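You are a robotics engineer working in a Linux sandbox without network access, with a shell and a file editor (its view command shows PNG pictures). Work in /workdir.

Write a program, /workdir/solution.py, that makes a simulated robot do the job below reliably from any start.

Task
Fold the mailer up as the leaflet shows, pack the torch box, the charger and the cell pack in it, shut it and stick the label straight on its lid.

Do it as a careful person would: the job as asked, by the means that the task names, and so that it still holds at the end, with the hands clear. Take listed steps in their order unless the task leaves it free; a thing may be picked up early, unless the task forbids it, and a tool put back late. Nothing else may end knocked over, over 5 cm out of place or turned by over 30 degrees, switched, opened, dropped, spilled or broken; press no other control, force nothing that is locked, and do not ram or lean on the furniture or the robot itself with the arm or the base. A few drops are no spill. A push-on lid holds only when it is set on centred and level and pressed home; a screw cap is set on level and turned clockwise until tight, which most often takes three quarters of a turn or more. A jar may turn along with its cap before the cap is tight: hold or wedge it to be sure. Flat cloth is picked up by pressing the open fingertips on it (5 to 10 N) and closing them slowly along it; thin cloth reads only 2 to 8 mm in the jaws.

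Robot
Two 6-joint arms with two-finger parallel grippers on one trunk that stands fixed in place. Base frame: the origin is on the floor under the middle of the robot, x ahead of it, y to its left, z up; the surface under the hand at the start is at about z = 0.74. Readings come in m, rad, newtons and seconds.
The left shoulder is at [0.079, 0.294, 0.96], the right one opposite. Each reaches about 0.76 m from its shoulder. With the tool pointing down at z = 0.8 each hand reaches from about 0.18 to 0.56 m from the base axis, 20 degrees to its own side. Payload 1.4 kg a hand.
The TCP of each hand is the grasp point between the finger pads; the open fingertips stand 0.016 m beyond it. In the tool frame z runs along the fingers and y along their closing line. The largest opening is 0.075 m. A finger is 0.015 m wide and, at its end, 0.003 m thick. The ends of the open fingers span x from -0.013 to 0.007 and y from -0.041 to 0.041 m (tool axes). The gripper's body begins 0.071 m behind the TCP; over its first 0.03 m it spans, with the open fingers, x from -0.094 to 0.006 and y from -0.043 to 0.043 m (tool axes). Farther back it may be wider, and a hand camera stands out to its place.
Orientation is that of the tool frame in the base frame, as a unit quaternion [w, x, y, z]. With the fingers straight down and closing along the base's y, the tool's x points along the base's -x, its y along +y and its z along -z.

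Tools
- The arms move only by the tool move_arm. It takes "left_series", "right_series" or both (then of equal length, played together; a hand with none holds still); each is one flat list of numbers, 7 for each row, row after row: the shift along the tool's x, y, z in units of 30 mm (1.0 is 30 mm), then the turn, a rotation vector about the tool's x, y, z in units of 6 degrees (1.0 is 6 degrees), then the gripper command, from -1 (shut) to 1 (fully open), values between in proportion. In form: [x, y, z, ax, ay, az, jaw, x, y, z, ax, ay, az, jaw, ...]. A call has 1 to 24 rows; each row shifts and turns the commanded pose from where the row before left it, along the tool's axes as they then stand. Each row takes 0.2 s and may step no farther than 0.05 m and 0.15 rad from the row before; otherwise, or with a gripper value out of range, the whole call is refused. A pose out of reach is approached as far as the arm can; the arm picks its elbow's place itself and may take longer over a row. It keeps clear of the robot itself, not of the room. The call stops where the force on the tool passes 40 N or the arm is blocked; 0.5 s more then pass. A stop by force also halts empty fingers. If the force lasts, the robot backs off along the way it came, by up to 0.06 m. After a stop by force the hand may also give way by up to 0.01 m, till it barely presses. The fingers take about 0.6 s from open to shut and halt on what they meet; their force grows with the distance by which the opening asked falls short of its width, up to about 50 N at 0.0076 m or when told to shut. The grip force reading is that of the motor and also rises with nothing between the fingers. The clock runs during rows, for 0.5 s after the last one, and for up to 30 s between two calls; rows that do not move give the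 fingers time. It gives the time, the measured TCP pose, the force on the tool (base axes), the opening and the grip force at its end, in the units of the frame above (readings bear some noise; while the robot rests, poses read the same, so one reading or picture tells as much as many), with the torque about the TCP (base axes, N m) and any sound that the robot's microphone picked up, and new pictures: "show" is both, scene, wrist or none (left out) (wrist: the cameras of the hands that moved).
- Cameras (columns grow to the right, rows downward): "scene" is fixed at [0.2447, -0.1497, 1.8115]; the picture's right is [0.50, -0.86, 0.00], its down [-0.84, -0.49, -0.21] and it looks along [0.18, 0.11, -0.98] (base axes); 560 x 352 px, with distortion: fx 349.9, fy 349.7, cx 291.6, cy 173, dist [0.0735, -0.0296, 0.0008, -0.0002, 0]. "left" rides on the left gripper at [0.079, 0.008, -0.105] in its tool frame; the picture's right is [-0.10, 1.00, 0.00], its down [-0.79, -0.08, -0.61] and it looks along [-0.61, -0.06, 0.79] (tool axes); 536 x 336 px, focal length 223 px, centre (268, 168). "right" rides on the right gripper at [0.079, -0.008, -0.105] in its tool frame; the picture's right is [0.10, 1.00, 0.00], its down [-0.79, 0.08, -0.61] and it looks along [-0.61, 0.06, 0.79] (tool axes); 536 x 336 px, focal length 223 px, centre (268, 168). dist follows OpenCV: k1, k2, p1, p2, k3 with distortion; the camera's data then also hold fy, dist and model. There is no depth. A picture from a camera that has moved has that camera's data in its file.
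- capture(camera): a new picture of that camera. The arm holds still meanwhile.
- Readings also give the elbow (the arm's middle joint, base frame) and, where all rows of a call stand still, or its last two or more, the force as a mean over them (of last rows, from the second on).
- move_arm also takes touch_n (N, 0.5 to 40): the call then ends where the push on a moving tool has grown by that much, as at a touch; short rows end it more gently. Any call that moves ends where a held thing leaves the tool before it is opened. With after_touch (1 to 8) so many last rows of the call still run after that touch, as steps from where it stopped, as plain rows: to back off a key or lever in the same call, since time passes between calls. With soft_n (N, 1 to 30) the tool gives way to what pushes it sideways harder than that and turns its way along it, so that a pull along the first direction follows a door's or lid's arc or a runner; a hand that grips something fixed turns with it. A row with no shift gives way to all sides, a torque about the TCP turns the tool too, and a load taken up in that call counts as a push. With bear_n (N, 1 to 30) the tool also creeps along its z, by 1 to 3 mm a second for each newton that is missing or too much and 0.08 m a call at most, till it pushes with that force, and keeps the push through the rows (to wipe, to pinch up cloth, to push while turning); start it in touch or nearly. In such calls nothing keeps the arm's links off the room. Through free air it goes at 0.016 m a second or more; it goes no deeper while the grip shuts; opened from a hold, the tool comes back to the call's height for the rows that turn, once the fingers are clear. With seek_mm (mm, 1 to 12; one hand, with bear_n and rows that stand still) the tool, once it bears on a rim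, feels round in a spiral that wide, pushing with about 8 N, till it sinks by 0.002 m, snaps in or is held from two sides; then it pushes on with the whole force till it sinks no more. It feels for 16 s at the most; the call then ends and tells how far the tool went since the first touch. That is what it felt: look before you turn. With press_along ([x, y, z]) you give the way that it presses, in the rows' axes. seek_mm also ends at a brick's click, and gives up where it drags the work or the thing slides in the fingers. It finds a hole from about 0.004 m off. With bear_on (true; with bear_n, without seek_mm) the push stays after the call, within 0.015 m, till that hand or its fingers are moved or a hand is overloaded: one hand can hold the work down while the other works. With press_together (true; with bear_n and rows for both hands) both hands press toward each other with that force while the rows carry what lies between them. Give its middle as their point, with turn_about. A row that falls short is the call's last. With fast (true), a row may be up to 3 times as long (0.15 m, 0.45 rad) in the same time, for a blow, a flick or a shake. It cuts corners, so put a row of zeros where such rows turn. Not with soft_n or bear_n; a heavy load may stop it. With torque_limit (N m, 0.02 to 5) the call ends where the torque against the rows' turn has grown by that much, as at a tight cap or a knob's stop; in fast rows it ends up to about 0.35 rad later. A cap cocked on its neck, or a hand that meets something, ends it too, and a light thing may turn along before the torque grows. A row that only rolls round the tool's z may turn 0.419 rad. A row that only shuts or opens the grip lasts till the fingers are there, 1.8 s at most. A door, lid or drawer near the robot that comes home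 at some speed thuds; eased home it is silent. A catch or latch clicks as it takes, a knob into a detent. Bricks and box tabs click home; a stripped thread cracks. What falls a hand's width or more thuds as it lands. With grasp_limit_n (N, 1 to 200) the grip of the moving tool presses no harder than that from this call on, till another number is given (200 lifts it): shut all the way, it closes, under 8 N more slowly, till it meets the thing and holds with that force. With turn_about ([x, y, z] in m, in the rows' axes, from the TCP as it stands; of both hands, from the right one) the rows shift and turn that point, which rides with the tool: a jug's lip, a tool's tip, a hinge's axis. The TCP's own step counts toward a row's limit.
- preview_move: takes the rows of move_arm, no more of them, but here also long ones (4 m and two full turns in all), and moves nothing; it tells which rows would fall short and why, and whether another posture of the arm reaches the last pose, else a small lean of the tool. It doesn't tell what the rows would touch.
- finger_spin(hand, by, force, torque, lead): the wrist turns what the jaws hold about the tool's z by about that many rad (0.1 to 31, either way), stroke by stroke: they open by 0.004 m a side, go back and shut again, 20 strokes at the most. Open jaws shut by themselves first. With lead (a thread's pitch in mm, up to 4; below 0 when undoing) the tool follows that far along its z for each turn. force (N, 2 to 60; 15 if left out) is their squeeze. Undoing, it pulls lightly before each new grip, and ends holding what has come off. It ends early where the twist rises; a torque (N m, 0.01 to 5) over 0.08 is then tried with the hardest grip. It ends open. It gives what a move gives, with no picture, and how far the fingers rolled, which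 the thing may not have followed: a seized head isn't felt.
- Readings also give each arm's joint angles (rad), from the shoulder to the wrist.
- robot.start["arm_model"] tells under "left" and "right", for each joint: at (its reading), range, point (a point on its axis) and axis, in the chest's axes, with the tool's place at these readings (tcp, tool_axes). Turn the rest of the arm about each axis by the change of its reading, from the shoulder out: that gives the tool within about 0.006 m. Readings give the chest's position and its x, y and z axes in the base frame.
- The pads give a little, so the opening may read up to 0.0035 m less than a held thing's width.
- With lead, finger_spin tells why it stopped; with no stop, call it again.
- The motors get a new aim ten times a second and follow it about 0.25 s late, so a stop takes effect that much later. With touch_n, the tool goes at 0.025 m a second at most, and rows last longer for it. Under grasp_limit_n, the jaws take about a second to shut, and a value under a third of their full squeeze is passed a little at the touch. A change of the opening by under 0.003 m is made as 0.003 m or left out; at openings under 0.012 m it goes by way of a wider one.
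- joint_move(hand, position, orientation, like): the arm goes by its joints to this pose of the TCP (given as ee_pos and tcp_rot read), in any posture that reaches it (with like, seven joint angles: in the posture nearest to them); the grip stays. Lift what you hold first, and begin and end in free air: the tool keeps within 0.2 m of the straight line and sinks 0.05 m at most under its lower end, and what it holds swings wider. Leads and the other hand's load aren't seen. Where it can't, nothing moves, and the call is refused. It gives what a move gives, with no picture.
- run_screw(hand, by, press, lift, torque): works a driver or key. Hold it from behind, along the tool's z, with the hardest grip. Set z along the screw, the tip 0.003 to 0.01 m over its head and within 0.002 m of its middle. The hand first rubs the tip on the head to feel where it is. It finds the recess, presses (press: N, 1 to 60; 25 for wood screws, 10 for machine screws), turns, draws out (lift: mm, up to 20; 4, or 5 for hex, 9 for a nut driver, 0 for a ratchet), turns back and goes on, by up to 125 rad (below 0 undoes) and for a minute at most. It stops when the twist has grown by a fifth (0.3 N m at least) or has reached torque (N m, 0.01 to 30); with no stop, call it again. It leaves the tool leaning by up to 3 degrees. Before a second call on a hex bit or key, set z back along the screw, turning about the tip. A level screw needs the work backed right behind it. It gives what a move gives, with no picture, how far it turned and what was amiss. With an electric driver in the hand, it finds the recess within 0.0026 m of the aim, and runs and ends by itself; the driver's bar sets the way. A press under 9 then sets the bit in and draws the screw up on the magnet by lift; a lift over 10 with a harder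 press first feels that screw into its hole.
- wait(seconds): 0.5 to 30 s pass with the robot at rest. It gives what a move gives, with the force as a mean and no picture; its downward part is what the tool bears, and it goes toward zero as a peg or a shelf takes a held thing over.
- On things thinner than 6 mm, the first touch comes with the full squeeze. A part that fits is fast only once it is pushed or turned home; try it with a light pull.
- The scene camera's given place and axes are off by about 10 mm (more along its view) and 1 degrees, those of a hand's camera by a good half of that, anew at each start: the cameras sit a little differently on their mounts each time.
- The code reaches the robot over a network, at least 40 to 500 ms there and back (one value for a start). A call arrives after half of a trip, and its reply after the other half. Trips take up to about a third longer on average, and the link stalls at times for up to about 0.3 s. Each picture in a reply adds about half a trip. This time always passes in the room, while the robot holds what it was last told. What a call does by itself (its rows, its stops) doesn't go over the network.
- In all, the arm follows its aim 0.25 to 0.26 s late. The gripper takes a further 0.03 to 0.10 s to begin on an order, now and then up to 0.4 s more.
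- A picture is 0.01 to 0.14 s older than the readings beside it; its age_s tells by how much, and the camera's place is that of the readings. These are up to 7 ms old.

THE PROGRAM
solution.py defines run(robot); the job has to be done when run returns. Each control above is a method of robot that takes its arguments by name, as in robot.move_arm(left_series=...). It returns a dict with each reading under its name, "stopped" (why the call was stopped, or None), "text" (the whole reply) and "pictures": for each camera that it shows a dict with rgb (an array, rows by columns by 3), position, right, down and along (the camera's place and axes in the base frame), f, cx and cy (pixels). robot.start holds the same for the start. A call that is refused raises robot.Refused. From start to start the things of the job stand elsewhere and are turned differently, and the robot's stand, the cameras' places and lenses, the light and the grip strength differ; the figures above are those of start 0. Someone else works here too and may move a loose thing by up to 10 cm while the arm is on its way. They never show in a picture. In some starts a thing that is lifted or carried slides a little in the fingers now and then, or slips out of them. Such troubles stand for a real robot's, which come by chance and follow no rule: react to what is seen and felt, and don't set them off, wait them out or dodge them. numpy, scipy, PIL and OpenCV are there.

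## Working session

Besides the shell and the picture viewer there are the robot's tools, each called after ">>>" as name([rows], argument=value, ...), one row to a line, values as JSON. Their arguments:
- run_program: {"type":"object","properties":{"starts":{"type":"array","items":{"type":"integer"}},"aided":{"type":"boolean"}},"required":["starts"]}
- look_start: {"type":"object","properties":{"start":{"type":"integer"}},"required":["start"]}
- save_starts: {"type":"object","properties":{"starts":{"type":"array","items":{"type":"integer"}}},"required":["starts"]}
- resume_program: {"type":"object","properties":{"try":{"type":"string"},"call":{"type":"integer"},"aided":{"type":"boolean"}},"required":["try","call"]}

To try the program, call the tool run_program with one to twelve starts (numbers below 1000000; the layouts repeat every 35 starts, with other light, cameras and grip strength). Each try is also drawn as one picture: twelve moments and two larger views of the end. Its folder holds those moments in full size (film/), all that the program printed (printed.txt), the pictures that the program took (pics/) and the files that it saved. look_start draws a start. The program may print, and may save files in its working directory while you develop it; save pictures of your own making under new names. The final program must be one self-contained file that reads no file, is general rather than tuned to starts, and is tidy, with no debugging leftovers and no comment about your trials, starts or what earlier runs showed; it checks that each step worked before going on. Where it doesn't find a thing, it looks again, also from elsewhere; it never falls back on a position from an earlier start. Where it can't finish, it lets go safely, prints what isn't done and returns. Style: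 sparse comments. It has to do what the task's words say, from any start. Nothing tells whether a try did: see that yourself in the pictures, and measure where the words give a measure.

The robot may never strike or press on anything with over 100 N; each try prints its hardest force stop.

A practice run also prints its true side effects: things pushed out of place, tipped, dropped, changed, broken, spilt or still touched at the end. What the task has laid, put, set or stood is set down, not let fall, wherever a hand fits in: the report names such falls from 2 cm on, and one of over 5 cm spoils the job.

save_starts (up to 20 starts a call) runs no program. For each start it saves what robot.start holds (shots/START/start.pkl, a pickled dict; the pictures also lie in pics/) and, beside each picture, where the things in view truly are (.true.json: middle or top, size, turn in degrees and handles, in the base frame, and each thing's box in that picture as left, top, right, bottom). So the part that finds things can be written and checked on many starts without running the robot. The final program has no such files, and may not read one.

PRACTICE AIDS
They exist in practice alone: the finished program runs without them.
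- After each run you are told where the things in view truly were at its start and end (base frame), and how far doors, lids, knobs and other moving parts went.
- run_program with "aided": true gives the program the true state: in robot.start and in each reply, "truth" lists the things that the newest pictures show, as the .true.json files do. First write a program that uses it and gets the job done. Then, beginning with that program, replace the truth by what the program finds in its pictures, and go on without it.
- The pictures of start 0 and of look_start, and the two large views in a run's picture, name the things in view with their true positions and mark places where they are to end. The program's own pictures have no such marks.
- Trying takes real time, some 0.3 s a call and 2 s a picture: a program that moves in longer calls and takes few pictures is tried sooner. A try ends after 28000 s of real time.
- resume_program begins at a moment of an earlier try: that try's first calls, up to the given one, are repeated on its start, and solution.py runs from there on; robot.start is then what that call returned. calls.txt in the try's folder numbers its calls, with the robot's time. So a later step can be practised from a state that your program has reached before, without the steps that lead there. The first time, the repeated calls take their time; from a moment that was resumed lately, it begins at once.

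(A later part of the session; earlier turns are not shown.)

```bash
cd /workdir && cat lib.py card.py world.py
```

```text
import numpy as np
import cv2
from scipy.spatial.transform import Rotation as Rot
from scipy.optimize import least_squares, minimize

HANDS = L, R = 'left', 'right'
SIDE = {'left': 1, 'right': -1}
OTHER = {'left': 'right', 'right': 'left'}
TABLE = 0.74
TIP, PALM = np.array([0.003, 0, 0.016]), np.array([0.003, 0, -0.071])
DOWN = np.diag([-1., 1., -1.])
EX, EY, EZ = np.eye(3)
rad, deg = np.radians, np.degrees
norm = np.linalg.norm
cv2.setNumThreads(1)


def vec(*a):
    return np.array(a, float)


def unit(v):
    return np.asarray(v, float) / norm(v)


def rot(v):
    return cv2.Rodrigues(np.asarray(v, float))[0]


def rotvec(R):
    return Rot.from_matrix(R).as_rotvec()


def frame(p, R=np.eye(3)):
    T = np.eye(4)
    T[:3, :3], T[:3, 3] = R, p
    return T


def inv(T):
    return frame(-T[:3, :3].T @ T[:3, 3], T[:3, :3].T)


def apply(T, pts):
    return np.asarray(pts, float) @ T[:3, :3].T + T[:3, 3]


def blend(A, B, s):
    return frame(A[:3, 3] + s * (B[:3, 3] - A[:3, 3]), A[:3, :3] @ rot(s * rotvec(A[:3, :3].T @ B[:3, :3])))


def about(point, turn):
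    R = rot(turn)
    return frame(point - R @ point, R)


def twist(x):
    return frame(x[:3], rot(x[3:6]))


def flat(x, y, yaw, z=TABLE):
    return frame([x, y, z], rot(EZ * yaw))


def heading(T):
    return np.arctan2(T[1, 0], T[0, 0])


def spread(A, B):
    """How far a hand's corners lie apart in two poses."""
    corners = vec([0, 0, 0.016], [-0.09, 0, -0.08], [0.09, 0, -0.12])
    return norm(apply(A, corners) - apply(B, corners), axis=1).max()


def wrap(a):
    return (a + np.pi) % (2 * np.pi) - np.pi


def ori(back, lean_back=0, lean_side=0):
    """Fingers down with their slanted side toward `back`, then swung toward it and to its left (degrees)."""
    return rot(EZ * rad(back)) @ rot(EX * rad(lean_side)) @ rot(-EY * rad(lean_back)) @ DOWN


# Arm geometry; joints are (azimuth, shoulder, elbow, wrist pitch, wrist yaw, roll).
UPPER, FORE, FORE_TILT, WRIST = 0.264, np.hypot(0.245, 0.06), np.arctan2(0.06, 0.245), 0.074
HAND = vec(0.044, 0, 0.1663)
TOOL0 = vec([0, 0, 1], [0, 1, 0], [-1, 0, 0])
Q_LO = vec(-2.5, -1.535, 0.30, -1.535, -1.535, -2.059)
Q_HI = vec(2.5, 2.059, 3.054, 1.535, 1.535, 2.059)


def shoulder(hand):
    return vec(0.06, 0.3 * SIDE[hand], 0.96)


def links(hand, q):
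    """Elbow, wrist pitch point, wrist centre and tool frame."""
    A = rot(EZ * q[0])
    a = q[1] + q[2] - np.pi / 2
    elbow = shoulder(hand) + A @ vec(0.02 + UPPER * np.sin(q[1]), 0, UPPER * np.cos(q[1]))
    pitch = elbow + A @ vec(np.cos(a - FORE_TILT), 0, -np.sin(a - FORE_TILT)) * FORE
    R = A @ rot(EY * (a + q[3]))
    centre = pitch + R[:, 0] * WRIST
    R = R @ rot(EZ * q[4]) @ rot(EX * q[5]) @ TOOL0
    return elbow, pitch, centre, frame(centre + R @ HAND, R)


def fk(hand, q):
    return links(hand, q)[3]


def ik(hand, T):
    """Joint angles and their least margin to a limit (below 0: out of reach)."""
    R = T[:3, :3]
    w = T[:3, 3] - R @ HAND - shoulder(hand)
    az = np.arctan2(w[1], w[0])
    M = rot(-EZ * az) @ R @ TOOL0.T
    yaw = np.arcsin(np.clip(M[1, 0], -1, 1))
    pitch = np.arctan2(-M[2, 0], M[0, 0])
    roll = np.arctan2(-M[1, 2], M[1, 1])
    x = np.hypot(w[0], w[1]) - 0.02 - WRIST * np.cos(pitch)
    z = w[2] + WRIST * np.sin(pitch)
    d = np.hypot(x, z)
    c = (d * d - UPPER ** 2 - FORE ** 2) / (2 * UPPER * FORE)
    bend = np.arccos(np.clip(c, -1, 1))
    q1 = np.arctan2(x, z) - np.arctan2(FORE * np.sin(bend), UPPER + FORE * np.cos(bend))
    q2 = bend + FORE_TILT
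    q = vec(az, q1, q2, wrap(pitch - (q1 + q2 - np.pi / 2)), yaw, roll)
    margin = min((q - Q_LO).min(), (Q_HI - q).min())
    return q, min(margin, 6 * (UPPER + FORE - d))


def mounting(hand, flaws):
    return frame(flaws[6:9]) @ about(shoulder(hand), flaws[9:12])


def bent(hand, T, change):
    """The pose T with the joints changed."""
    q = ik(hand, T)[0]
    return fk(hand, q + change) @ inv(fk(hand, q)) @ T


STIFF = vec(80, 80, 80, 10, 10, 10)


def forcing(hand, T, force, point):
    """The command under which the soft arm rests at T while `point` (tool frame) pushes with `force`."""
    q = ik(hand, T)[0]
    J = np.array([apply(fk(hand, q + d), point) - apply(fk(hand, q), point) for d in np.eye(6) * 1e-4]) / 1e-4
    return bent(hand, T, J @ force / STIFF)


# Balls (x, y, z, radius) that fill the hand and a shut finger, in the tool frame, and the wrist, about its centre.
HAND_BALLS = vec([-10, 32, -82, 15], [-10, 0, -84, 15], [-10, -32, -82, 15], [-86, 33, -80, 13], [-86, 0, -82, 13],
                 [-86, -33, -80, 13], [-48, 0, -98, 33], [-44, 0, -135, 35], [90, 0, -127, 15], [56, 0, -104, 14]) / 1000
FINGER_BALLS = vec([4, 2, 13, 3], [-9, 2, 13, 3], [1, 4, 0, 5], [-22, 4, 0, 4], [0, 6, -16, 7], [-19, 6, -16, 6],
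                   [-37, 5, -16, 5], [-3, 9, -35, 9], [-28, 8, -35, 8], [-52, 7, -35, 7], [-6, 12, -58, 12],
                   [-38, 11, -58, 11], [-70, 10, -58, 10]) / 1000
WRIST_BALLS = vec([0, 0, 13, 33], [0, 0, 45, 33], [4, 0, 76, 32], [-22, 0, 72, 32], [-71, 0, 7, 49]) / 1000


def placed(T, balls):
    return np.c_[apply(T, balls[:, :3]), balls[:, 3]]


def body(hand, T, jaw=0):
    """The balls that fill an arm."""
    q = ik(hand, T)[0]
    elbow, pitch, centre, _ = links(hand, q)
    W = frame(centre, rot(EZ * q[0]) @ rot(EY * (q[1] + q[2] + q[3] - np.pi / 2)))
    finger = FINGER_BALLS + [0, jaw / 2, 0, 0]
    fore = [[*(pitch + s * (elbow - pitch)), 0.035] for s in (0.25, 0.5, 0.75, 1)]
    return np.vstack([placed(T, np.vstack([finger, finger * [1, -1, 1, 1], HAND_BALLS])), placed(W, WRIST_BALLS), fore])


def gap(a, b):
    return (norm(a[..., None, :3] - b[:, :3], axis=-1) - a[..., 3:] - b[:, 3]).min(axis=(-2, -1))


def trunk_gap(T):
    """Room left between a hand and the robot's platform."""
    body, camera = apply(T, [[-0.044, 0, -0.075], [0.079, 0, -0.105]])
    return min(max(body[0] - 0.225, body[2] - 0.97, abs(body[1]) - 0.49), max(camera[0] - 0.2, camera[2] - 0.86),
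               *(norm(camera - shoulder(h)) - 0.115 for h in HANDS))


class Stuck(Exception):
    pass


class Slipped(Exception):
    pass


class Rig:
    """Leads the hands by their true poses; `flaws` are the joints' offsets and the shift of each arm's foot."""

    def __init__(self, robot):
        self.robot, self.clicks, self.stopped = robot, 0, ''
        self.note(robot.start)
        self.flaws = {h: np.zeros(12) for h in HANDS}
        self.cmd = {h: self.pose(h) for h in HANDS}
        self.jaw = {h: self.width(h) for h in HANDS}

    def note(self, reply):
        self.last, self.pictures = reply, dict(reply.get('pictures') or {})
        self.clicks += sum(line.count('click') for line in reply['text'].splitlines() if 'heard' in line)
        return reply

    def wait(self, seconds):
        return self.note(self.robot.wait(seconds=seconds))

    def reading(self, hand):
        w, x, y, z = self.last[hand + '_tcp_rot']
        return frame(self.last[hand + '_ee_pos'], Rot.from_quat([x, y, z, w]).as_matrix())

    def truly(self, hand, T):
        return mounting(hand, self.flaws[hand]) @ bent(hand, T, self.flaws[hand][:6])

    def as_read(self, hand, T):
        return bent(hand, inv(mounting(hand, self.flaws[hand])) @ T, -self.flaws[hand][:6])

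    def pose(self, hand):
        return self.truly(hand, self.reading(hand))

    def reach(self, hand, T):
        T = self.as_read(hand, T)
        return min(trunk_gap(T), ik(hand, T)[1] / 5)

    def width(self, hand):
        return self.last[hand + '_width']

    def force(self, hand):
        return np.array(self.last[hand + '_ft_force'])

    def play(self, paths, tries=2, **options):
        """paths: hand -> equally long lists of (pose, opening)."""
        n = len(next(iter(paths.values())))
        size = int(np.ceil(n / np.ceil(n / 24)))
        pressing = {h: self.cmd[h] for h in HANDS if h not in paths and spread(self.cmd[h], self.pose(h)) > 0.015}
        for i in range(0, n, size):
            call = dict(options)
            for hand, path in paths.items():
                rows, T = [], self.as_read(hand, self.cmd[hand])
                for U, jaw in path[i:i + size]:
                    D = inv(T) @ self.as_read(hand, U)
                    shift, turn = D[:3, 3], rotvec(D[:3, :3])
                    step = np.r_[shift, turn] / max(1, norm(shift) / 0.049, norm(turn) / 0.149)
                    rows += [*(step[:3] / 0.03), *(deg(step[3:]) / 6), np.clip(jaw / 0.0375 - 1, -1, 1)]
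                    T = T @ twist(step)
                call[hand + '_series'] = [float(v) for v in rows]
                self.cmd[hand], self.jaw[hand] = U, jaw
            stopped = self.stopped = self.note(self.robot.move_arm(**call))['stopped'] or ''
            if stopped:
                self.cmd = {h: self.pose(h) for h in HANDS}
                if pressing:
                    self.move(**pressing)
                self.stopped = stopped
                break
            if 'short by' in self.last['text']:
                off = sum(np.array([spread(T, self.pose(h)) for T, _ in path[i:i + size]]) for h, path in paths.items())
                done = i + len(off) - int(np.argmin(off[::-1]))
                for hand, path in paths.items():
                    self.cmd[hand], self.jaw[hand] = path[done - 1]
                if done < n and tries:
                    self.play({h: path[done:] for h, path in paths.items()}, tries - 1, **options)
                break

    def move(self, step=0.03, turn=0.12, rest=0, left=None, right=None, **options):
        """Straight legs through waypoints, each a pose or (pose, opening); two hands keep in step."""
        ways = {h: w if isinstance(w, list) else [w] for h, w in (('left', left), ('right', right)) if w is not None}
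        now = {h: (self.cmd[h], self.jaw[h]) for h in ways}
        paths = {h: [] for h in ways}
        for k in range(max(map(len, ways.values()))):
            goal, n = {}, 1
            for h, w in ways.items():
                g = w[min(k, len(w) - 1)]
                goal[h] = g if isinstance(g, tuple) else (g, now[h][1])
                D = inv(now[h][0]) @ goal[h][0]
                n = max(n, int(np.ceil(max(norm(D[:3, 3]) / step, norm(rotvec(D[:3, :3])) / turn))))
            for h in ways:
                paths[h] += [(blend(now[h][0], goal[h][0], (i + 1) / n), goal[h][1]) for i in range(n)]
            now = goal
        for h in ways:
            paths[h] += [now[h]] * rest
        self.play(paths, **options)

    def go(self, hand, way, **options):
        self.move(**{hand: way}, **options)

    def insist(self, **move):
        """A move that is taken up again when it ends because card has shifted between the fingers."""
        for _ in range(3):
            self.move(**move)
            if 'held' not in self.stopped:
                return


# The mailer: panel -> (parent, hinge point, way out from the hinge, outline), flat, in mm; u is right, v toward the lid.
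def box(u0, u1, v0, v1):
    return [(u0, v0), (u1, v0), (u1, v1), (u0, v1)]


def blank():
    panels = {'floor': (None, (0, 61.5), (0, -1), box(-98.3, 98.3, -61.5, 61.5)),
              'F': ('floor', (0, -61.5), (0, -1), box(-95, 95, -123.5, -61.5)),
              'B': ('floor', (0, 61.5), (0, 1), box(-95, 95, 61.5, 124.2)),
              'lid': ('B', (0, 124.2), (0, 1), box(-87, 87, 124.2, 244)),
              'tuck': ('lid', (0, 244), (0, 1), [(82, 244), (82, 283), (76, 295), (64, 302),
                                                 (-64, 302), (-76, 295), (-82, 283), (-82, 244)])}
    ear = vec([95, 65], [148, 65], [151, 68], [151, 107], [127, 120.5], [95, 123])
    wing = vec([87, 127], [100, 131], [112, 140], [125, 156], [140, 179], [140, 221], [87, 239])
    for s, n in ((-1, 'L'), (1, 'R')):
        for name, parent, outline in ((n + 'o', 'floor', box(98.3, 161.4, -62.5, 62.5)),
                                      (n + 't', n + 'o', box(161.4, 168.1, -60, 60)),
                                      (n + 'i', n + 't', [(168.1, -59), (228.5, -56.5), (228.5, 56.5), (168.1, 59)]),
                                      (f'e{n}B', 'B', ear), (f'e{n}F', 'F', ear * [1, -1]), ('w' + n, 'lid', wing)):
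            outline = np.array(outline, float)
            panels[name] = (parent, (s * outline[0, 0], 0), (s, 0), outline * [s, 1])
    return {k: (p, vec(*h, 1.5) / 1000, np.cross(vec(*d, 0), EZ), np.c_[o, np.full(len(o), 1.5)] / 1000)
            for k, (p, h, d, o) in panels.items()}


PANELS = blank()
NAMES = list(PANELS)


def fold(angles):
    """Each panel's motion from the flat blank, for hinge angles in degrees."""
    out = {None: np.eye(4)}
    for name, (parent, point, axis, _) in PANELS.items():
        out[name] = out[parent] @ about(point, axis * rad(angles.get(name, 0)))
    del out[None]
    return out


def frames(M, angles):
    return M @ np.array(list(fold(angles).values()))


CORNERS = np.array([o[np.linspace(0, len(o) - 0.01, 8).astype(int)] for *_, o in PANELS.values()])
OUTLINES = CORNERS[..., :2]


def corners_of(M, angles):
    return np.array([apply(T, corners) for T, corners in zip(frames(M, angles), CORNERS)])


def card_gap(balls, M, angles):
    """The room between each ball and each panel."""
    back = np.linalg.inv(frames(M, angles))
    p = np.einsum('kij,...j->...ki', back[:, :3, :3], balls[..., :3]) + back[:, :3, 3]
    edge = np.roll(OUTLINES, -1, 1) - OUTLINES
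    d = p[..., None, :2] - OUTLINES
    along = np.clip((d * edge).sum(-1) / ((edge * edge).sum(-1) + 1e-12), 0, 1)
    side = edge[..., 0] * d[..., 1] - edge[..., 1] * d[..., 0]
    outside = (side > 0).any(-1) & (side < 0).any(-1)
    beside = norm(d - along[..., None] * edge, axis=-1).min(-1) * outside
    return np.hypot(beside, p[..., 2] - 0.0015) - 0.0015 - balls[..., 3:]


def block_gap(balls, P, size):
    """The room between each ball and a block that stands at P."""
    p = np.abs(apply(inv(P), balls[..., :3]) - EZ * size[2] / 2) - np.array(size) / 2
    return norm(np.maximum(p, 0), axis=-1) + np.minimum(p[..., :2].max(-1), 0) * (p[..., 2] < 0) - balls[..., 3]


SIZE = {'torch box': (0.04, 0.072, 0.026), 'charger': (0.032, 0.08, 0.022), 'cell pack': (0.036, 0.052, 0.024),
        'feeder': (0.12, 0.142, 0.078), 'leaflet': (0.4, 2, 0.3)}
ITEMS = ('torch box', 'charger', 'cell pack')


def aside(hand, z=0.95):
    return frame([0.31, 0.36 * SIDE[hand], z], DOWN)


class Room(Rig):
    """Knows where things are, and leads the arms round them."""

    def __init__(self, robot):
        super().__init__(robot)
        self.M, self.angle, self.things, self.level, self.wall = None, {}, {}, TABLE + 0.085, -0.5
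        self.load, self.girth = {h: np.zeros((0, 4)) for h in HANDS}, {h: 0 for h in HANDS}

    def arm(self, hand, T, jaw):
        return np.vstack([placed(T, self.load[hand]), body(hand, T, jaw)])

    def room(self, hand, poses, jaw):
        """For each pose, the least room between the arm and anything else."""
        balls = np.array([self.arm(hand, T, jaw) for T in poses])
        mate = OTHER[hand]
        gaps = [gap(balls, self.arm(mate, self.pose(mate), self.jaw[mate])), *((balls[..., 1:3] - balls[..., 3:]).min(1) - [self.wall, self.level]).T]
        if self.M is not None:
            gaps.append(card_gap(balls[:, :-3], self.M, self.angle).min(axis=(1, 2)))
        gaps += [block_gap(balls, P, SIZE[name]).min(-1) for name, P in self.things.items()]
        return np.min(gaps, axis=0)

    def route(self, hand, goal, jaw, margin):
        """By how much the best way to the goal misses the margin, and its poses."""
        start = self.cmd[hand]
        ends = self.room(hand, [start, goal], jaw)
        slack = min(0.004, self.reach(hand, goal), self.reach(hand, start))

        def lay(stops):
            q = [ik(hand, T)[0] for T in stops]
            path = []
            for a, b, T in zip(q, q[1:], stops[1:]):
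                n = int(np.abs(b - a).max() / 0.09) + 1
                path += [fk(hand, a + (b - a) * i / n) for i in range(1, n)] + [T]
            return path

        def shortfall(path):
            away = np.array([[spread(T, E) for T in path] for E in (start, goal)])
            need = np.minimum(margin, (ends[:, None] + 0.2 * away).min(0) - 0.003)
            return max(0, (need - self.room(hand, path, jaw)).max(), 3 * (slack - min(self.reach(hand, T) for T in path)))

        def steps_off(E, room):
            lifts = [vec(-x, y * SIDE[hand], z) for x in (0, 0.05) for y in (0, 0.08, 0.16) for z in (0, 0.05, 0.11)][1:]
            offers = [frame(d) @ E for d in lifts] + [E @ frame(-EZ * 0.07)]
            return [[]] + [[T] for T in offers if self.reach(hand, T) > 0.005 and self.room(hand, [T], jaw)[0] > min(margin, room + 0.008)]

        direct = lay([start, goal])
        best = (shortfall(direct), direct)
        if best[0] > 0:
            leave, come = steps_off(start, ends[0]), steps_off(goal, ends[1])
            between = [[], [aside(hand, 0.88)], [aside(hand, 0.96)]]
            ways = [[start, *a, *m, *b, goal] for a in leave for b in come for m in between]
            q = {id(T): ik(hand, T)[0] for way in leave + come + between + [[start, goal]] for T in way}
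            ways.sort(key=lambda way: sum(norm((q[id(a)] - q[id(b)]) * [2, 2, 2, 1, 1, 0.5]) for a, b in zip(way, way[1:])))
            for way in ways[1:10] + ways[10::max(1, len(ways) // 50)]:
                path = lay(way)
                best = min(best, (shortfall(path), path), key=lambda b: b[0])
                if best[0] == 0:
                    break
        return best

    def check_load(self, hand):
        if self.girth[hand] and self.width(hand) < self.girth[hand] - 0.012:
            raise Slipped

    def travel_both(self, left, right):
        """Each is a pose and an opening."""
        if gap(body(L, *left), body(R, self.pose(R))) < 0.07:
            self.travel(R, aside(R), exact=False)
        self.travel(L, *left)
        self.travel(R, *right)

    def travel(self, hand, goal, jaw=None, exact=True):
        """Through free air to the goal; there the command is matched to the pose again."""
        jaw = self.jaw[hand] if jaw is None else jaw
        for margin in (0.025, 0.045, 0.07):
            miss, path = self.route(hand, goal, max(jaw, self.jaw[hand]), margin)
            if miss > 0.002: self.say('ROUTE', hand, miss)  #d
            self.go(hand, [(T, jaw) for T in path], step=0.04, turn=0.14, rest=1, tries=1)
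            self.check_load(hand)
            if not self.stopped and spread(self.pose(hand), goal) < 0.04:
                break
            self.cmd[hand] = self.pose(hand)
        else:
            raise Stuck(f'the {hand} arm cannot get through')
        if exact and spread(self.pose(hand), goal) > 0.002:
            self.cmd[hand] = self.pose(hand)
            self.go(hand, goal, step=0.01, rest=1)
```

```bash
cd /workdir && cat eyes.py hands.py
```

```text
CAMERAS = ('scene', 'left', 'right')
FLAW_MEAN = vec(*[0] * 9, 0.009, -0.011, 0, *[0] * 6)
FLAW_DOUBT = vec(*[0.03] * 6, *[0.003] * 3, *[0.008] * 3, *[0.007] * 3, *[0.012] * 3)
LABEL_OFFSET = 0.0235
LABEL_ON_FEEDER = frame([0, -LABEL_OFFSET, 0.075])
PLAN_STEP = 0.004
PLAN = np.mgrid[0.05:1.0:PLAN_STEP, -0.7:0.75:PLAN_STEP].transpose(1, 2, 0)


def untwist(T):
    return np.r_[T[:3, 3], rotvec(T[:3, :3])]


class Eyes(Room):
    """Calibrates the arms and cameras on the flat blank, and finds things."""

    def __init__(self, robot):
        super().__init__(robot)
        self.cast = {c: colour_cast(self.picture(c)) for c in CAMERAS}
        self.mount = {h: inv(self.reading(h)) @ pose_of(self.picture(h)) for h in HANDS}
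        self.tweak = {c: np.zeros(6) for c in CAMERAS}
        self.bare, self.foot, self.mirages, self.holder = np.zeros(PLAN.shape[:2], bool), 0.7, [], None

    def picture(self, camera):
        if camera not in self.pictures:
            self.pictures[camera] = self.robot.capture(camera=camera)['pictures'][camera]
        return self.pictures[camera]

    def eye(self, camera, given):
        """Where a camera truly is."""
        if camera in HANDS:
            given = self.truly(camera, given @ inv(self.mount[camera])) @ self.mount[camera]
        return given @ twist(self.tweak[camera])

    def shot(self, camera):
        arms = []
        for h in HANDS:
            balls = body(h, self.pose(h), self.width(h))
            upper = [[*(shoulder(h) + s * (balls[-1, :3] - shoulder(h))), 0.045] for s in np.linspace(0, 1, 6)]
            arms += [*balls[:2 * len(FINGER_BALLS)]] if h == camera else [*balls, *upper]
        picture = self.picture(camera)
        return Shot(picture, self.eye(camera, pose_of(picture)), self.cast[camera], arms)

    def plan_view(self, shot, image, outside=0):
        """A picture laid out on the table's grid."""
        X = np.dstack([PLAN, np.full(PLAN.shape[:2], TABLE)])
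        return shot.sample(image, np.where(apply(inv(shot.T), X)[..., 2:] > 0.02, shot.project(X), -9), outside)

    def find_blank(self):
        """Searches the whole table for the flat blank."""
        shot = self.shot('scene')
        votes = self.plan_view(shot, shot.votes)
        offers = []
        for yaw in rad(np.arange(0, 360, 5)):
            mask = np.zeros((161, 161), np.float32)
            for outline in OUTLINES:
                cv2.fillConvexPoly(mask, np.int32(np.round(outline @ rot(EZ * yaw)[1::-1, :2].T / PLAN_STEP + 80)), 1)
            _, score, _, (j, i) = cv2.minMaxLoc(cv2.filter2D(votes, -1, mask, borderType=cv2.BORDER_CONSTANT))
            offers.append((score / mask.sum(), *PLAN[i, j], yaw))
        score, *place = max(offers)
        fit = Fit([shot], flat(*place), {}, np.r_[0.003, 0.003, 0.02, np.zeros(len(NAMES) + 6)]).solve()
        self.say('blank', score, fit.found, fit.quality)  #d
        if score < 0.3:
            raise Stuck('the flat mailer is not in view')
        self.M, self.angle = fit.mailer()

    def find_leaflet(self):
        shot = self.shot('scene')
        light = self.plan_view(shot, shot.light * (1 - shot.arms))
        level = np.median(light[(light > 0) & (np.abs(PLAN - [0.55, 0.1]) < [0.12, 0.5]).all(-1)])
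        bright = np.uint8((light > 1.3 * level) & (np.abs(PLAN - [0.72, 0.08]) < [0.15, 0.45]).all(-1))
        bright = cv2.morphologyEx(cv2.morphologyEx(bright, cv2.MORPH_OPEN, np.ones((2, 2))), cv2.MORPH_CLOSE, np.ones((5, 5)))
        n, labels, stats, _ = cv2.connectedComponentsWithStats(bright)
        boards = [k for k in range(1, n) if stats[k, cv2.CC_STAT_WIDTH] * PLAN_STEP > 0.25]
        if boards:
            board = labels == max(boards, key=lambda k: stats[k, cv2.CC_STAT_AREA])
            self.foot = np.percentile(PLAN[board.argmax(0)[board.any(0)], 0, 0], 25)
        self.things['leaflet'] = flat(self.foot + SIZE['leaflet'][0] / 2, 0, 0)

    def tour(self, hand, seed, count=12):
        """Poses that show the blank to a hand's camera and differ in all joints."""
        rng = np.random.default_rng(seed)
        corners, offers = apply(self.M, CORNERS.reshape(-1, 3)), []
        for _ in range(20000):
            place = rng.uniform([0.27, -0.15, 0.85], [0.52, 0.45, 0.98]) * [1, SIDE[hand], 1]
            T = frame(place, ori(-SIDE[hand] * rng.uniform(-40, 110), rng.uniform(-10, 55), rng.uniform(-60, 60)))
            eye = T @ self.mount[hand]
            c = apply(inv(eye), corners)
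            if (eye[0, 3] > 0.22 and (np.abs(c[:, :2]) < c[:, 2:] * [1.1, 0.7]).all(1).mean() > 0.5
                    and self.reach(hand, T) > 0.035 and self.room(hand, [T], 0.075)[0] > 0.02):
                offers.append((ik(hand, T)[0] * [2, 2, 2, 1, 1, 0.7], T))
                if len(offers) == 150:
                    break
        chosen = offers[:1]
        while len(chosen) < min(count, len(offers)):
            chosen.append(max(offers, key=lambda a: min(norm(a[0] - b[0]) for b in chosen)))
        q = chosen[0][0]
        while chosen:
            q, T = chosen.pop(int(np.argmin([norm(a[0] - q) for a in chosen])))
            yield T

    def sight(self, hand, T):
        """Measures where a hand's camera is, against the blank."""
        self.travel(hand, T, 0.075, exact=False)
        shot = self.shot(hand)
        fit = Fit([shot], self.M, {}, np.r_[np.zeros(Fit.SIZE), [0.02] * 3, [0.06] * 3]).solve()
        self.say('sight', fit.found, fit.quality, quiet=True)  #d
        if fit.quality < 0.68 or fit.found < 50:
            return []
        scatter = np.linalg.inv(fit.H[-6:, -6:] + 100 * np.eye(6)) + np.diag([0.0008 ** 2] * 3 + [0.003 ** 2] * 3)
        return [(hand, pose_of(self.picture(hand)), shot.T @ twist(fit.x[-6:]), np.linalg.cholesky(np.linalg.inv(scatter)).T)]

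    def calibrate(self):
        views = []
        for seed in range(5):
            for hand in HANDS:
                if sum(view[0] == hand for view in views) < 9:
                    for T in self.tour(hand, seed):
                        views += self.sight(hand, T)
                    self.stand_off(hand)
                    before = self.M
                    self.find_blank()
                    if spread(before, self.M) > 0.003:
                        views = []
                    else:
                        self.M = before
            if all(sum(view[0] == hand for view in views) >= 9 for hand in HANDS):
                break
        else:
            raise Stuck('the hand cameras do not see the blank well enough')

        def misfit(z):
            for hand, part in zip(HANDS, z[3:].reshape(2, 18)):
                flaws = FLAW_MEAN * np.where(np.arange(18) == 9, SIDE[hand], 1) + FLAW_DOUBT * part
                self.flaws[hand], self.tweak[hand] = flaws[:12], flaws[12:]
            D = self.M @ flat(*z[:3] * 0.03, 0) @ inv(self.M)
            return np.concatenate([W @ untwist(inv(D @ T) @ self.eye(hand, given)) for hand, given, T, W in views] + [z])
        z = least_squares(misfit, least_squares(misfit, np.zeros(39), max_nfev=3).x, loss='soft_l1', f_scale=2, ftol=1e-3).x
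        misfit(z)
        self.say('calibrated', len(views), misfit(z)[:-39].std(), *[deg(self.flaws[h][:6]) for h in HANDS])  #d
        self.M = self.M @ flat(*z[:3] * 0.03, 0)
        self.cmd = {h: self.pose(h) for h in HANDS}
        self.tweak['scene'] = Fit([self.shot('scene')], self.M, {}, np.r_[np.zeros(Fit.SIZE), [0.01] * 3, [0.017] * 3]).solve().x[-6:]

    def note_table(self):
        """Adds what the scene picture shows of the bare table."""
        shot = self.shot('scene')
        light, hue = self.plan_view(shot, shot.soft.mean(2) * (1 - shot.arms)), self.plan_view(shot, shot.hue)
        level = np.median(light[(light > 0) & (np.abs(PLAN - [0.5, 0]) < [0.15, 0.45]).all(-1)])
        shade = np.log(np.maximum(light, 1) / level)
        even = cv2.morphologyEx(shade, cv2.MORPH_GRADIENT, np.ones((3, 3))) < 0.16
        self.bare |= even & (np.abs(shade) < 0.4) & (np.abs(hue) < 0.16) | (self.plan_view(shot, shot.card) > 0.5)

    def spot(self, name, cameras, within=1):
        """Where the pictures of this moment show a thing, if they do, within some way of where it was."""
        offers = []
        for camera in cameras:
            shot = self.shot(camera)
            for misfit, P in sightings(shot, *(('label', TABLE + 0.075) if name == 'feeder' else (name, TABLE)), self.foot - 0.006):
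                if name == 'feeder':
                    P = flat(*P[:2, 3], (heading(P) + np.pi / 4) % (np.pi / 2) - 0.75 * np.pi) @ frame(EY * LABEL_OFFSET)
                if name != 'feeder' and block_gap(vec([*P[:2, 3], TABLE + 0.01, 0]), self.things['feeder'], SIZE['feeder'])[0] < 0:
                    continue
                away = norm(P[:2, 3] - self.things[name][:2, 3]) if name in self.things else 0.05
                doubts = sum(k == name and norm(P[:2, 3] - p) < 0.04 for k, p in self.mirages)
                if away < within and misfit < np.interp(away, [0.02, 0.04, 0.14, 0.2], [0.0045, 0.0028, 0.0028, 0.002]):
                    offers.append((misfit + 0.01 * min(away, 0.3) + 0.002 * norm(shot.T[:3, 3] - P[:3, 3]) + 0.002 * doubts, P))
        return min(offers, key=lambda o: o[0])[1] if offers else None

    def stand_off(self, hand):
        if hand != self.holder and not len(self.load[hand]) and spread(self.cmd[hand], aside(hand)) > 0.01:
            self.travel(hand, aside(hand), exact=False)

    def find(self, name):
        """Looks for a thing, from other places too if need be."""
        side = 1 if name in ('torch box', 'charger') else -1
        if name in self.things:
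            side = np.sign(self.things[name][1, 3])
        views = [(y, turn) for way in (side, -side) for y, turn in way * vec([0.36, 0], [0.12, 30], [0.4, -40], [0.02, -20])]
        for k, (y, turn) in enumerate([(0, 0)] + views):
            hand = 'left' if y > 0 else 'right'
            if y and hand != self.holder and not len(self.load[hand]):
                if abs(y) < 0.2:
                    self.stand_off(OTHER[hand])
                self.travel(hand, frame([0.33, y, 0.96], ori(turn, 10)), 0.075, exact=False)
            P = self.spot(name, ('scene', hand) if y else CAMERAS, 0.15 if k < 2 else 1)
            if P is not None:
                self.say('found', name, P, self.off(name, P))  #d
                self.things[name] = P
                self.wall = min(self.wall, P[1, 3] - 0.11)
                return P
            self.record('miss', CAMERAS, name=name)  #d
        raise Stuck(f'the {name} is nowhere to be seen')

    def survey(self):
        for hand in HANDS:
            self.stand_off(hand)
        self.find_blank()
        self.find_leaflet()
        if not self.recall():  #d
            self.calibrate()  #D
        gauge(self)  #d
        self.find_leaflet()
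        self.note_table()
        self.travel('left', frame([0.22, 0.54, 0.98], ori(50)), exact=False)
        self.travel('right', frame([0.33, -0.05, 0.96], ori(30)), exact=False)
        self.note_table()
        self.record('survey', CAMERAS)  #d
        for name in ('feeder',) + ITEMS:
            self.find(name)
        self.level = TABLE + 0.005
        for hand in (R, L):
            self.stand_off(hand)

    def search(self, shot, angles):
        """Where the scene picture best shows the mailer, within some 0.15 m and 55 degrees of where it was."""
        middle, offers = shot.project(self.M[:3, 3]), []
        near = np.uint8(norm(np.indices(shot.light.shape)[::-1].T - middle, axis=-1).T < 50)
        for yaw in rad(np.arange(-54, 55, 6)):
            mask = np.zeros((241, 241), np.float32)
            for px in shot.project(corners_of(self.M @ flat(0, 0, yaw, 0), angles)):
                cv2.fillConvexPoly(mask, np.int32(np.round(px - middle + 120)), 1)
            _, score, _, px = cv2.minMaxLoc(cv2.filter2D(shot.votes, -1, mask, borderType=cv2.BORDER_CONSTANT), near)
            offers.append((score - 20 * abs(yaw), *shot.ground(px, TABLE)[0, :2], heading(self.M) + yaw))
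        return flat(*max(offers)[1:])

    def look(self, cameras=CAMERAS, shift=6, spare=None, otherwise=None, **expected):
        """Fits the mailer to new pictures, and tells how well. It may have shifted by some mm; hinges are expected at
        (angle, doubt) degrees, but may have stayed or lie `otherwise`. In doubt, the hand `spare` gets out of the view."""
        shots = [self.shot(camera) for camera in cameras]
        hoped = {**self.angle, **{name: angle for name, (angle, _) in expected.items()}}
        if otherwise is None:
            otherwise = {name: self.angle[name] for name in expected if abs(self.angle[name] - hoped[name]) > 22}
        guesses = [({**hoped, **{k: hoped[k] + share * (v - hoped[k]) for k, v in otherwise.items()}}, odds)
                   for share, odds in ((0, 1.5), (1, 0), (0.5, -1.5))[:3 if otherwise else 1]]
        hinges = [rad(expected[name][1] if name in expected else 3 * (abs(hoped[name]) > 3)) for name in NAMES]
        eyes = [[0.0005] * 3 + [0.001] * 3 if shot.far else [0.0015] * 3 + [0.006] * 3 for shot in shots]
        self.record('look', cameras, shift=shift, expected=expected, otherwise=otherwise)  #d

        def fitted(M, angles, shift):
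            return Fit(shots, M, angles, np.r_[vec(1, 1, 7) * shift / 1000, hinges, np.ravel(eyes)]).solve()
        fits = [(fitted(self.M, angles, shift), odds) for angles, odds in guesses]
        if max(fit.quality for fit, _ in fits) < 0.42:
            fits += [(fitted(self.search(shots[0], angles), angles, 8), odds - 4) for angles, odds in guesses[:2]]
        grids = [shot.grid(np.array([corners_of(*fit.mailer()) for fit, _ in fits])) for shot in shots]
        (top, best), *others = sorted(((fit.merit(grids) + odds, fit) for fit, odds in fits), key=lambda f: -f[0])
        M, angles = best.mailer()
        lead = min([top - merit for merit, fit in others if any(abs(fit.mailer()[1][k] - angles[k]) > 15 for k in otherwise)] + [99])
        if spare and (lead < 4 or best.quality < 0.42):
            self.say('in doubt', lead)  #d
            self.stand_off(spare)
            return self.look(CAMERAS, shift, None, otherwise, **expected)
        self.M, self.angle = M, angles
        self.judge(best, lead, len(fits))  #d
        if self.holder and best.quality > 0.5:
            self.grip = inv(self.M) @ self.pose(self.holder)
        return best.quality


FLIP_U, FLIP_Y = np.diag([-1., 1, 1]), np.diag([1., -1, 1])
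NOTHING = np.zeros((0, 4))


def raised(T, height):
    return frame(EZ * height) @ T


def grasps(leans, sides=(0,), backs=(90, -90)):
    """The tool's frames on an item that it takes."""
    turns = [ori(back, lean, side) for side in sides for lean in leans for back in backs]
    return [frame(vec(0, 0, 0.005) - R @ TIP + R[:, 0] * [1, 1, 0] * 0.004, R) for R in turns]


def span(name, G):
    return SIZE[name][int(abs(G[1, 1]) > 0.7)]


class Hands(Eyes):
    """Moves that are told in the mailer's frame, and the handling of the items."""

    def pushing(self, hand, T, force, point=TIP):
        """The command that pushes from T with `force`, or with as much of it as is within reach."""
        for share in (1, 0.9, 0.8, 0.7, 0.6, 0.4):
            command = forcing(hand, T, share * force, point)
            if self.reach(hand, command) > 0.002:
                break
        return command

    def at(self, hand, u, v, z, turn, finger=0, push=(0, 0, 0), point=None):
        """Command for a fingertip at (u, v, z) mm that pushes with `push`; given for the left hand, mirrored for the right."""
        p, R, tip, push = vec(u, v, z) / 1000, ori(*turn), TIP + EY * finger / 1000, vec(*push)
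        if hand == 'right':
            p, R, tip, push = FLIP_U @ p, FLIP_U @ R @ FLIP_Y, FLIP_Y @ tip, FLIP_U @ push
        T = self.M @ frame(p - R @ tip, R)
        return self.pushing(hand, T, self.M[:3, :3] @ push, tip if point is None else point) if push.any() else T

    def tip(self, hand, finger=0):
        return apply(inv(self.M) @ self.pose(hand), TIP + EY * finger / 1000 * SIDE[hand]) * 1000 * [SIDE[hand], 1, 1]

    def settle(self, hand, T, tries=2):
        """Corrects the command until the measured pose is T."""
        for _ in range(tries):
            if spread(self.pose(hand), T) > 0.0025:
                self.go(hand, self.cmd[hand] @ inv(self.pose(hand)) @ T, step=0.01)

    def fits(self, hand, poses, jaw, skip=None):
        """The least margin of some poses, to the arm's reach and to the things on the table."""
        reach = min(self.reach(hand, T) for T in poses)
        if reach < 0:
            return reach
        balls = np.vstack([body(hand, T, jaw) for T in poses])
        gaps = [block_gap(balls, P, SIZE[name]).min() for name, P in self.things.items() if name != skip]
        return min(reach, (balls[:, 1] - balls[:, 3]).min() - self.wall, *gaps)

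    def best_grasp(self, name, places, offers, hands=HANDS):
        """The margin, hand and grasp that suit an item at all these places."""
        best = (-9, None, None)
        for k, G in enumerate(offers):
            for hand in hands:
                margin = min(self.fits(hand, [raised(P @ G, h) for P in places for h in (0, 0.04)], span(name, G) + 0.025, name), 0.025)
                margin *= 1 - 0.006 * k - max(0, -places[0][1, 3] * SIDE[hand])
                best = max(best, (margin, hand, G), key=lambda b: b[0])
        return best

    def still_there(self, hand, name):
        """Looks at a thing from close by; true if it lies about where it was seen."""
        before = self.things[name]
        self.record('hover', [hand], name=name)  #d
        P = self.spot(name, [hand], 0.14)
        P = self.spot(name, ['scene'], 0.14) if P is None else P
        if P is None:
            self.mirages.append((name, before[:2, 3]))
            self.stand_off(hand)
            self.find(name)
            return False
        self.things[name] = P if P[:3, 0] @ before[:3, 0] > 0 else P @ flat(0, 0, np.pi, 0)
        self.say('hover', name, P, self.off(name, P))  #d
        return spread(self.things[name], before) < 0.04

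    def hover(self, hand, name, T, jaw):
        self.travel(hand, raised(T @ frame(-EZ * 0.05), 0.02), jaw)
        return self.still_there(hand, name)

    def pick(self, hand, name, G):
        """Takes an item; gives the tool's frame on it, or None."""
        size = SIZE[name]
        self.stand_off(OTHER[hand])
        if not self.hover(hand, name, self.things[name] @ G, span(name, G) + 0.028):
            return None
        P = self.things[name]
        self.go(hand, raised(P @ G, 0.03), step=0.015, rest=1)
        again = self.spot(name, [hand], 0.14)
        self.record('hover', [hand], name=name)  #d
        if again is not None and norm(again[:2, 3] - P[:2, 3]) > 0.02:
            self.things[name] = again
            return None
        self.settle(hand, raised(P @ G, 0.03), 1)
        self.go(hand, raised(self.cmd[hand], -0.029), step=0.008, rest=1)
        self.go(hand, (self.cmd[hand], 0), rest=6, grasp_limit_n=12)
        self.say('pick', name, apply(inv(P) @ self.pose(hand), TIP) * 1000, self.width(hand))  #d
        if not self.holds(hand, span(name, G)):
            self.go(hand, [(self.cmd[hand], 0.075)] * 3 + [raised(self.cmd[hand], 0.06)])
            return None
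        held = inv(P) @ self.pose(hand)
        tip, across = apply(held, TIP), np.round(G[:3, 1])
        held = frame(-across * (tip @ across)) @ about(tip, np.cross(held[:3, 1], across)) @ held
        self.taken = name, self.things.pop(name), held
        self.girth[hand] = span(name, G)
        self.load[hand] = placed(inv(held), vec(*[[0, y * (size[1] - size[0]) / 2, size[2] / 2, size[0] / 2] for y in (-1, 0, 1)]))
        return held

    def holds(self, hand, width, give=0.008):
        return -give < self.width(hand) - width < 0.004

    def release(self, hand, name, P, rise):
        self.check_load(hand)
        self.go(hand, (self.cmd[hand], self.girth[hand] + 0.01), rest=3)
        self.load[hand], self.girth[hand], self.things[name] = NOTHING, 0, P
        self.go(hand, raised(self.cmd[hand], rise), step=0.02)

    def lift(self, hand):
        self.go(hand, raised(self.cmd[hand], 0.035), step=0.015)
        self.check_load(hand)

    def set_down(self, hand, name, P, held):
        self.travel(hand, raised(P @ held, 0.035))
        self.go(hand, raised(P @ held, -0.002), step=0.007, rest=1)
        self.release(hand, name, P, 0.05)

    def lose(self, hand, name):
        """An item has slipped out; it lies somewhere under the hand."""
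        T = self.pose(hand)
        self.say('SLIPPED', name, hand, self.true_place(name))  #d
        self.record('slipped', CAMERAS, name=name)  #d
        self.load[hand], self.girth[hand], self.things[name] = NOTHING, 0, flat(*T[:2, 3], heading(T) + np.pi / 2)
        self.go(hand, (raised(T, 0.04), 0.04), step=0.02)

    def drag(self, name):
        """Draws an item that is out of reach toward the robot with a fingertip."""
        P = self.things[name]
        hand = 'left' if P[1, 3] > 0 else 'right'
        inward = unit((shoulder(hand) - P[:3, 3]) * [1, 1, 0])
        offers = [ori(deg(np.arctan2(-inward[1], -inward[0])), lean) for lean in (20, 30, 40, 50, 60)]

        def on(R, way=0, z=0):
            return frame(self.things[name][:3, 3] + inward * (way + 0.005) + EZ * (SIZE[name][2] + z) - R @ TIP, R)
        R = max(offers, key=lambda R: min(self.fits(hand, [on(R), on(R, 0, 0.04)], 0, name), 0.025))
        way = np.clip(norm((shoulder(hand) - P[:3, 3])[:2]) - 0.44, 0.05, 0.15)
        if self.hover(hand, name, on(R), 0.06):
            self.go(hand, [(on(R, 0, 0.03), 0), on(R, 0, 0.012)], step=0.012)
            self.go(hand, [on(R)] + [forcing(hand, on(R, s), -EZ * 4 + inward * 2 * (s > 0), TIP) for s in (0, way)], step=0.008)
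            self.go(hand, raised(self.pose(hand), 0.06), step=0.015)
            self.things[name] = frame(inward * way) @ self.things[name]

    def parking(self, name, keep_out):
        """The nearest free place from which an item can be packed; None if it lies at such a place."""
        P, size = self.things[name], vec(*SIZE[name])
        bare = self.bare.copy()
        for item in ITEMS:
            if item in self.things:
                bare |= block_gap(np.dstack([PLAN, np.full(PLAN.shape, [TABLE, 0.02])]), self.things[item], SIZE[item]) < 0
        bare = cv2.morphologyEx(np.uint8(bare), cv2.MORPH_CLOSE, np.ones((3, 3)))
        space = cv2.distanceTransform(bare, cv2.DIST_L2, 3) * PLAN_STEP
        offers = [(0, P)]
        for x, y in PLAN[::4, ::4][space[::4, ::4] > 0.055]:
            if max(self.foot - 0.46, 0.27) < x < 0.56 and self.wall + 0.1 < y < 0.62 and y * P[1, 3] > 0:
                away = np.arctan2(y - 0.3 * np.sign(y), x - 0.06) - np.pi / 2
                offers += [(0.05 + norm([x, y] - P[:2, 3]) + 0.05 * abs(turn), flat(x, y, away + turn)) for turn in (0, -0.6, 0.6)]
        others = np.vstack([keep_out] + [placed(Q, vec(*[[0, y, 0.02, 0.035] for y in (-0.025, 0.025)]))
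                                         for item, Q in self.things.items() if item in ITEMS and item != name])
        best = (-1, P)
        for _, Q in sorted(offers, key=lambda o: o[0]):
            near = others[norm(others[:, :2] - Q[:2, 3], axis=1) < 0.15]
            margin = min([*block_gap(near, Q, size), 0.02])
            if margin > best[0]:
                margin = min(margin, self.best_grasp(name, [Q], grasps([35, 30]), ['left' if Q[1, 3] > 0 else 'right'])[0])
                best = max(best, (margin + 0.011 * (Q is P), Q), key=lambda b: b[0])
            if best[0] > 0.0175:
                break
        self.say('parking', name, best[0], best[1])  #d
        return None if best[1] is P else best[1]

    def park(self, name, keep_out):
        """Sets an item where it is out of the way and well to take."""
        for _ in range(8):
            Q = self.parking(name, keep_out)
            if Q is None:
                return
            P, offers = self.things[name], grasps((20, 35, 5, -10, 50), (0, 10, -10), (90, -90, 0, 180)[:4 if SIZE[name][1] < 0.06 else 2])
            margin, hand, G, Q = max(((*self.best_grasp(name, [P, end], offers), end) for end in (Q, Q @ flat(0, 0, np.pi, 0))), key=lambda b: b[0])
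            self.say('grasp', hand, margin)  #d
            if margin < 0.004 and norm((P[:3, 3] - shoulder('left' if P[1, 3] > 0 else 'right'))[:2]) > 0.48:
                self.drag(name)
            else:
                held = self.pick(hand, name, G)
                if held is not None:
                    try:
                        self.lift(hand)
                        self.set_down(hand, name, Q, held)
                    except Slipped:
                        self.lose(hand, name)
            self.stand_off(hand)
            self.find(name)
        raise Stuck(f'the {name} could not be set aside')
```

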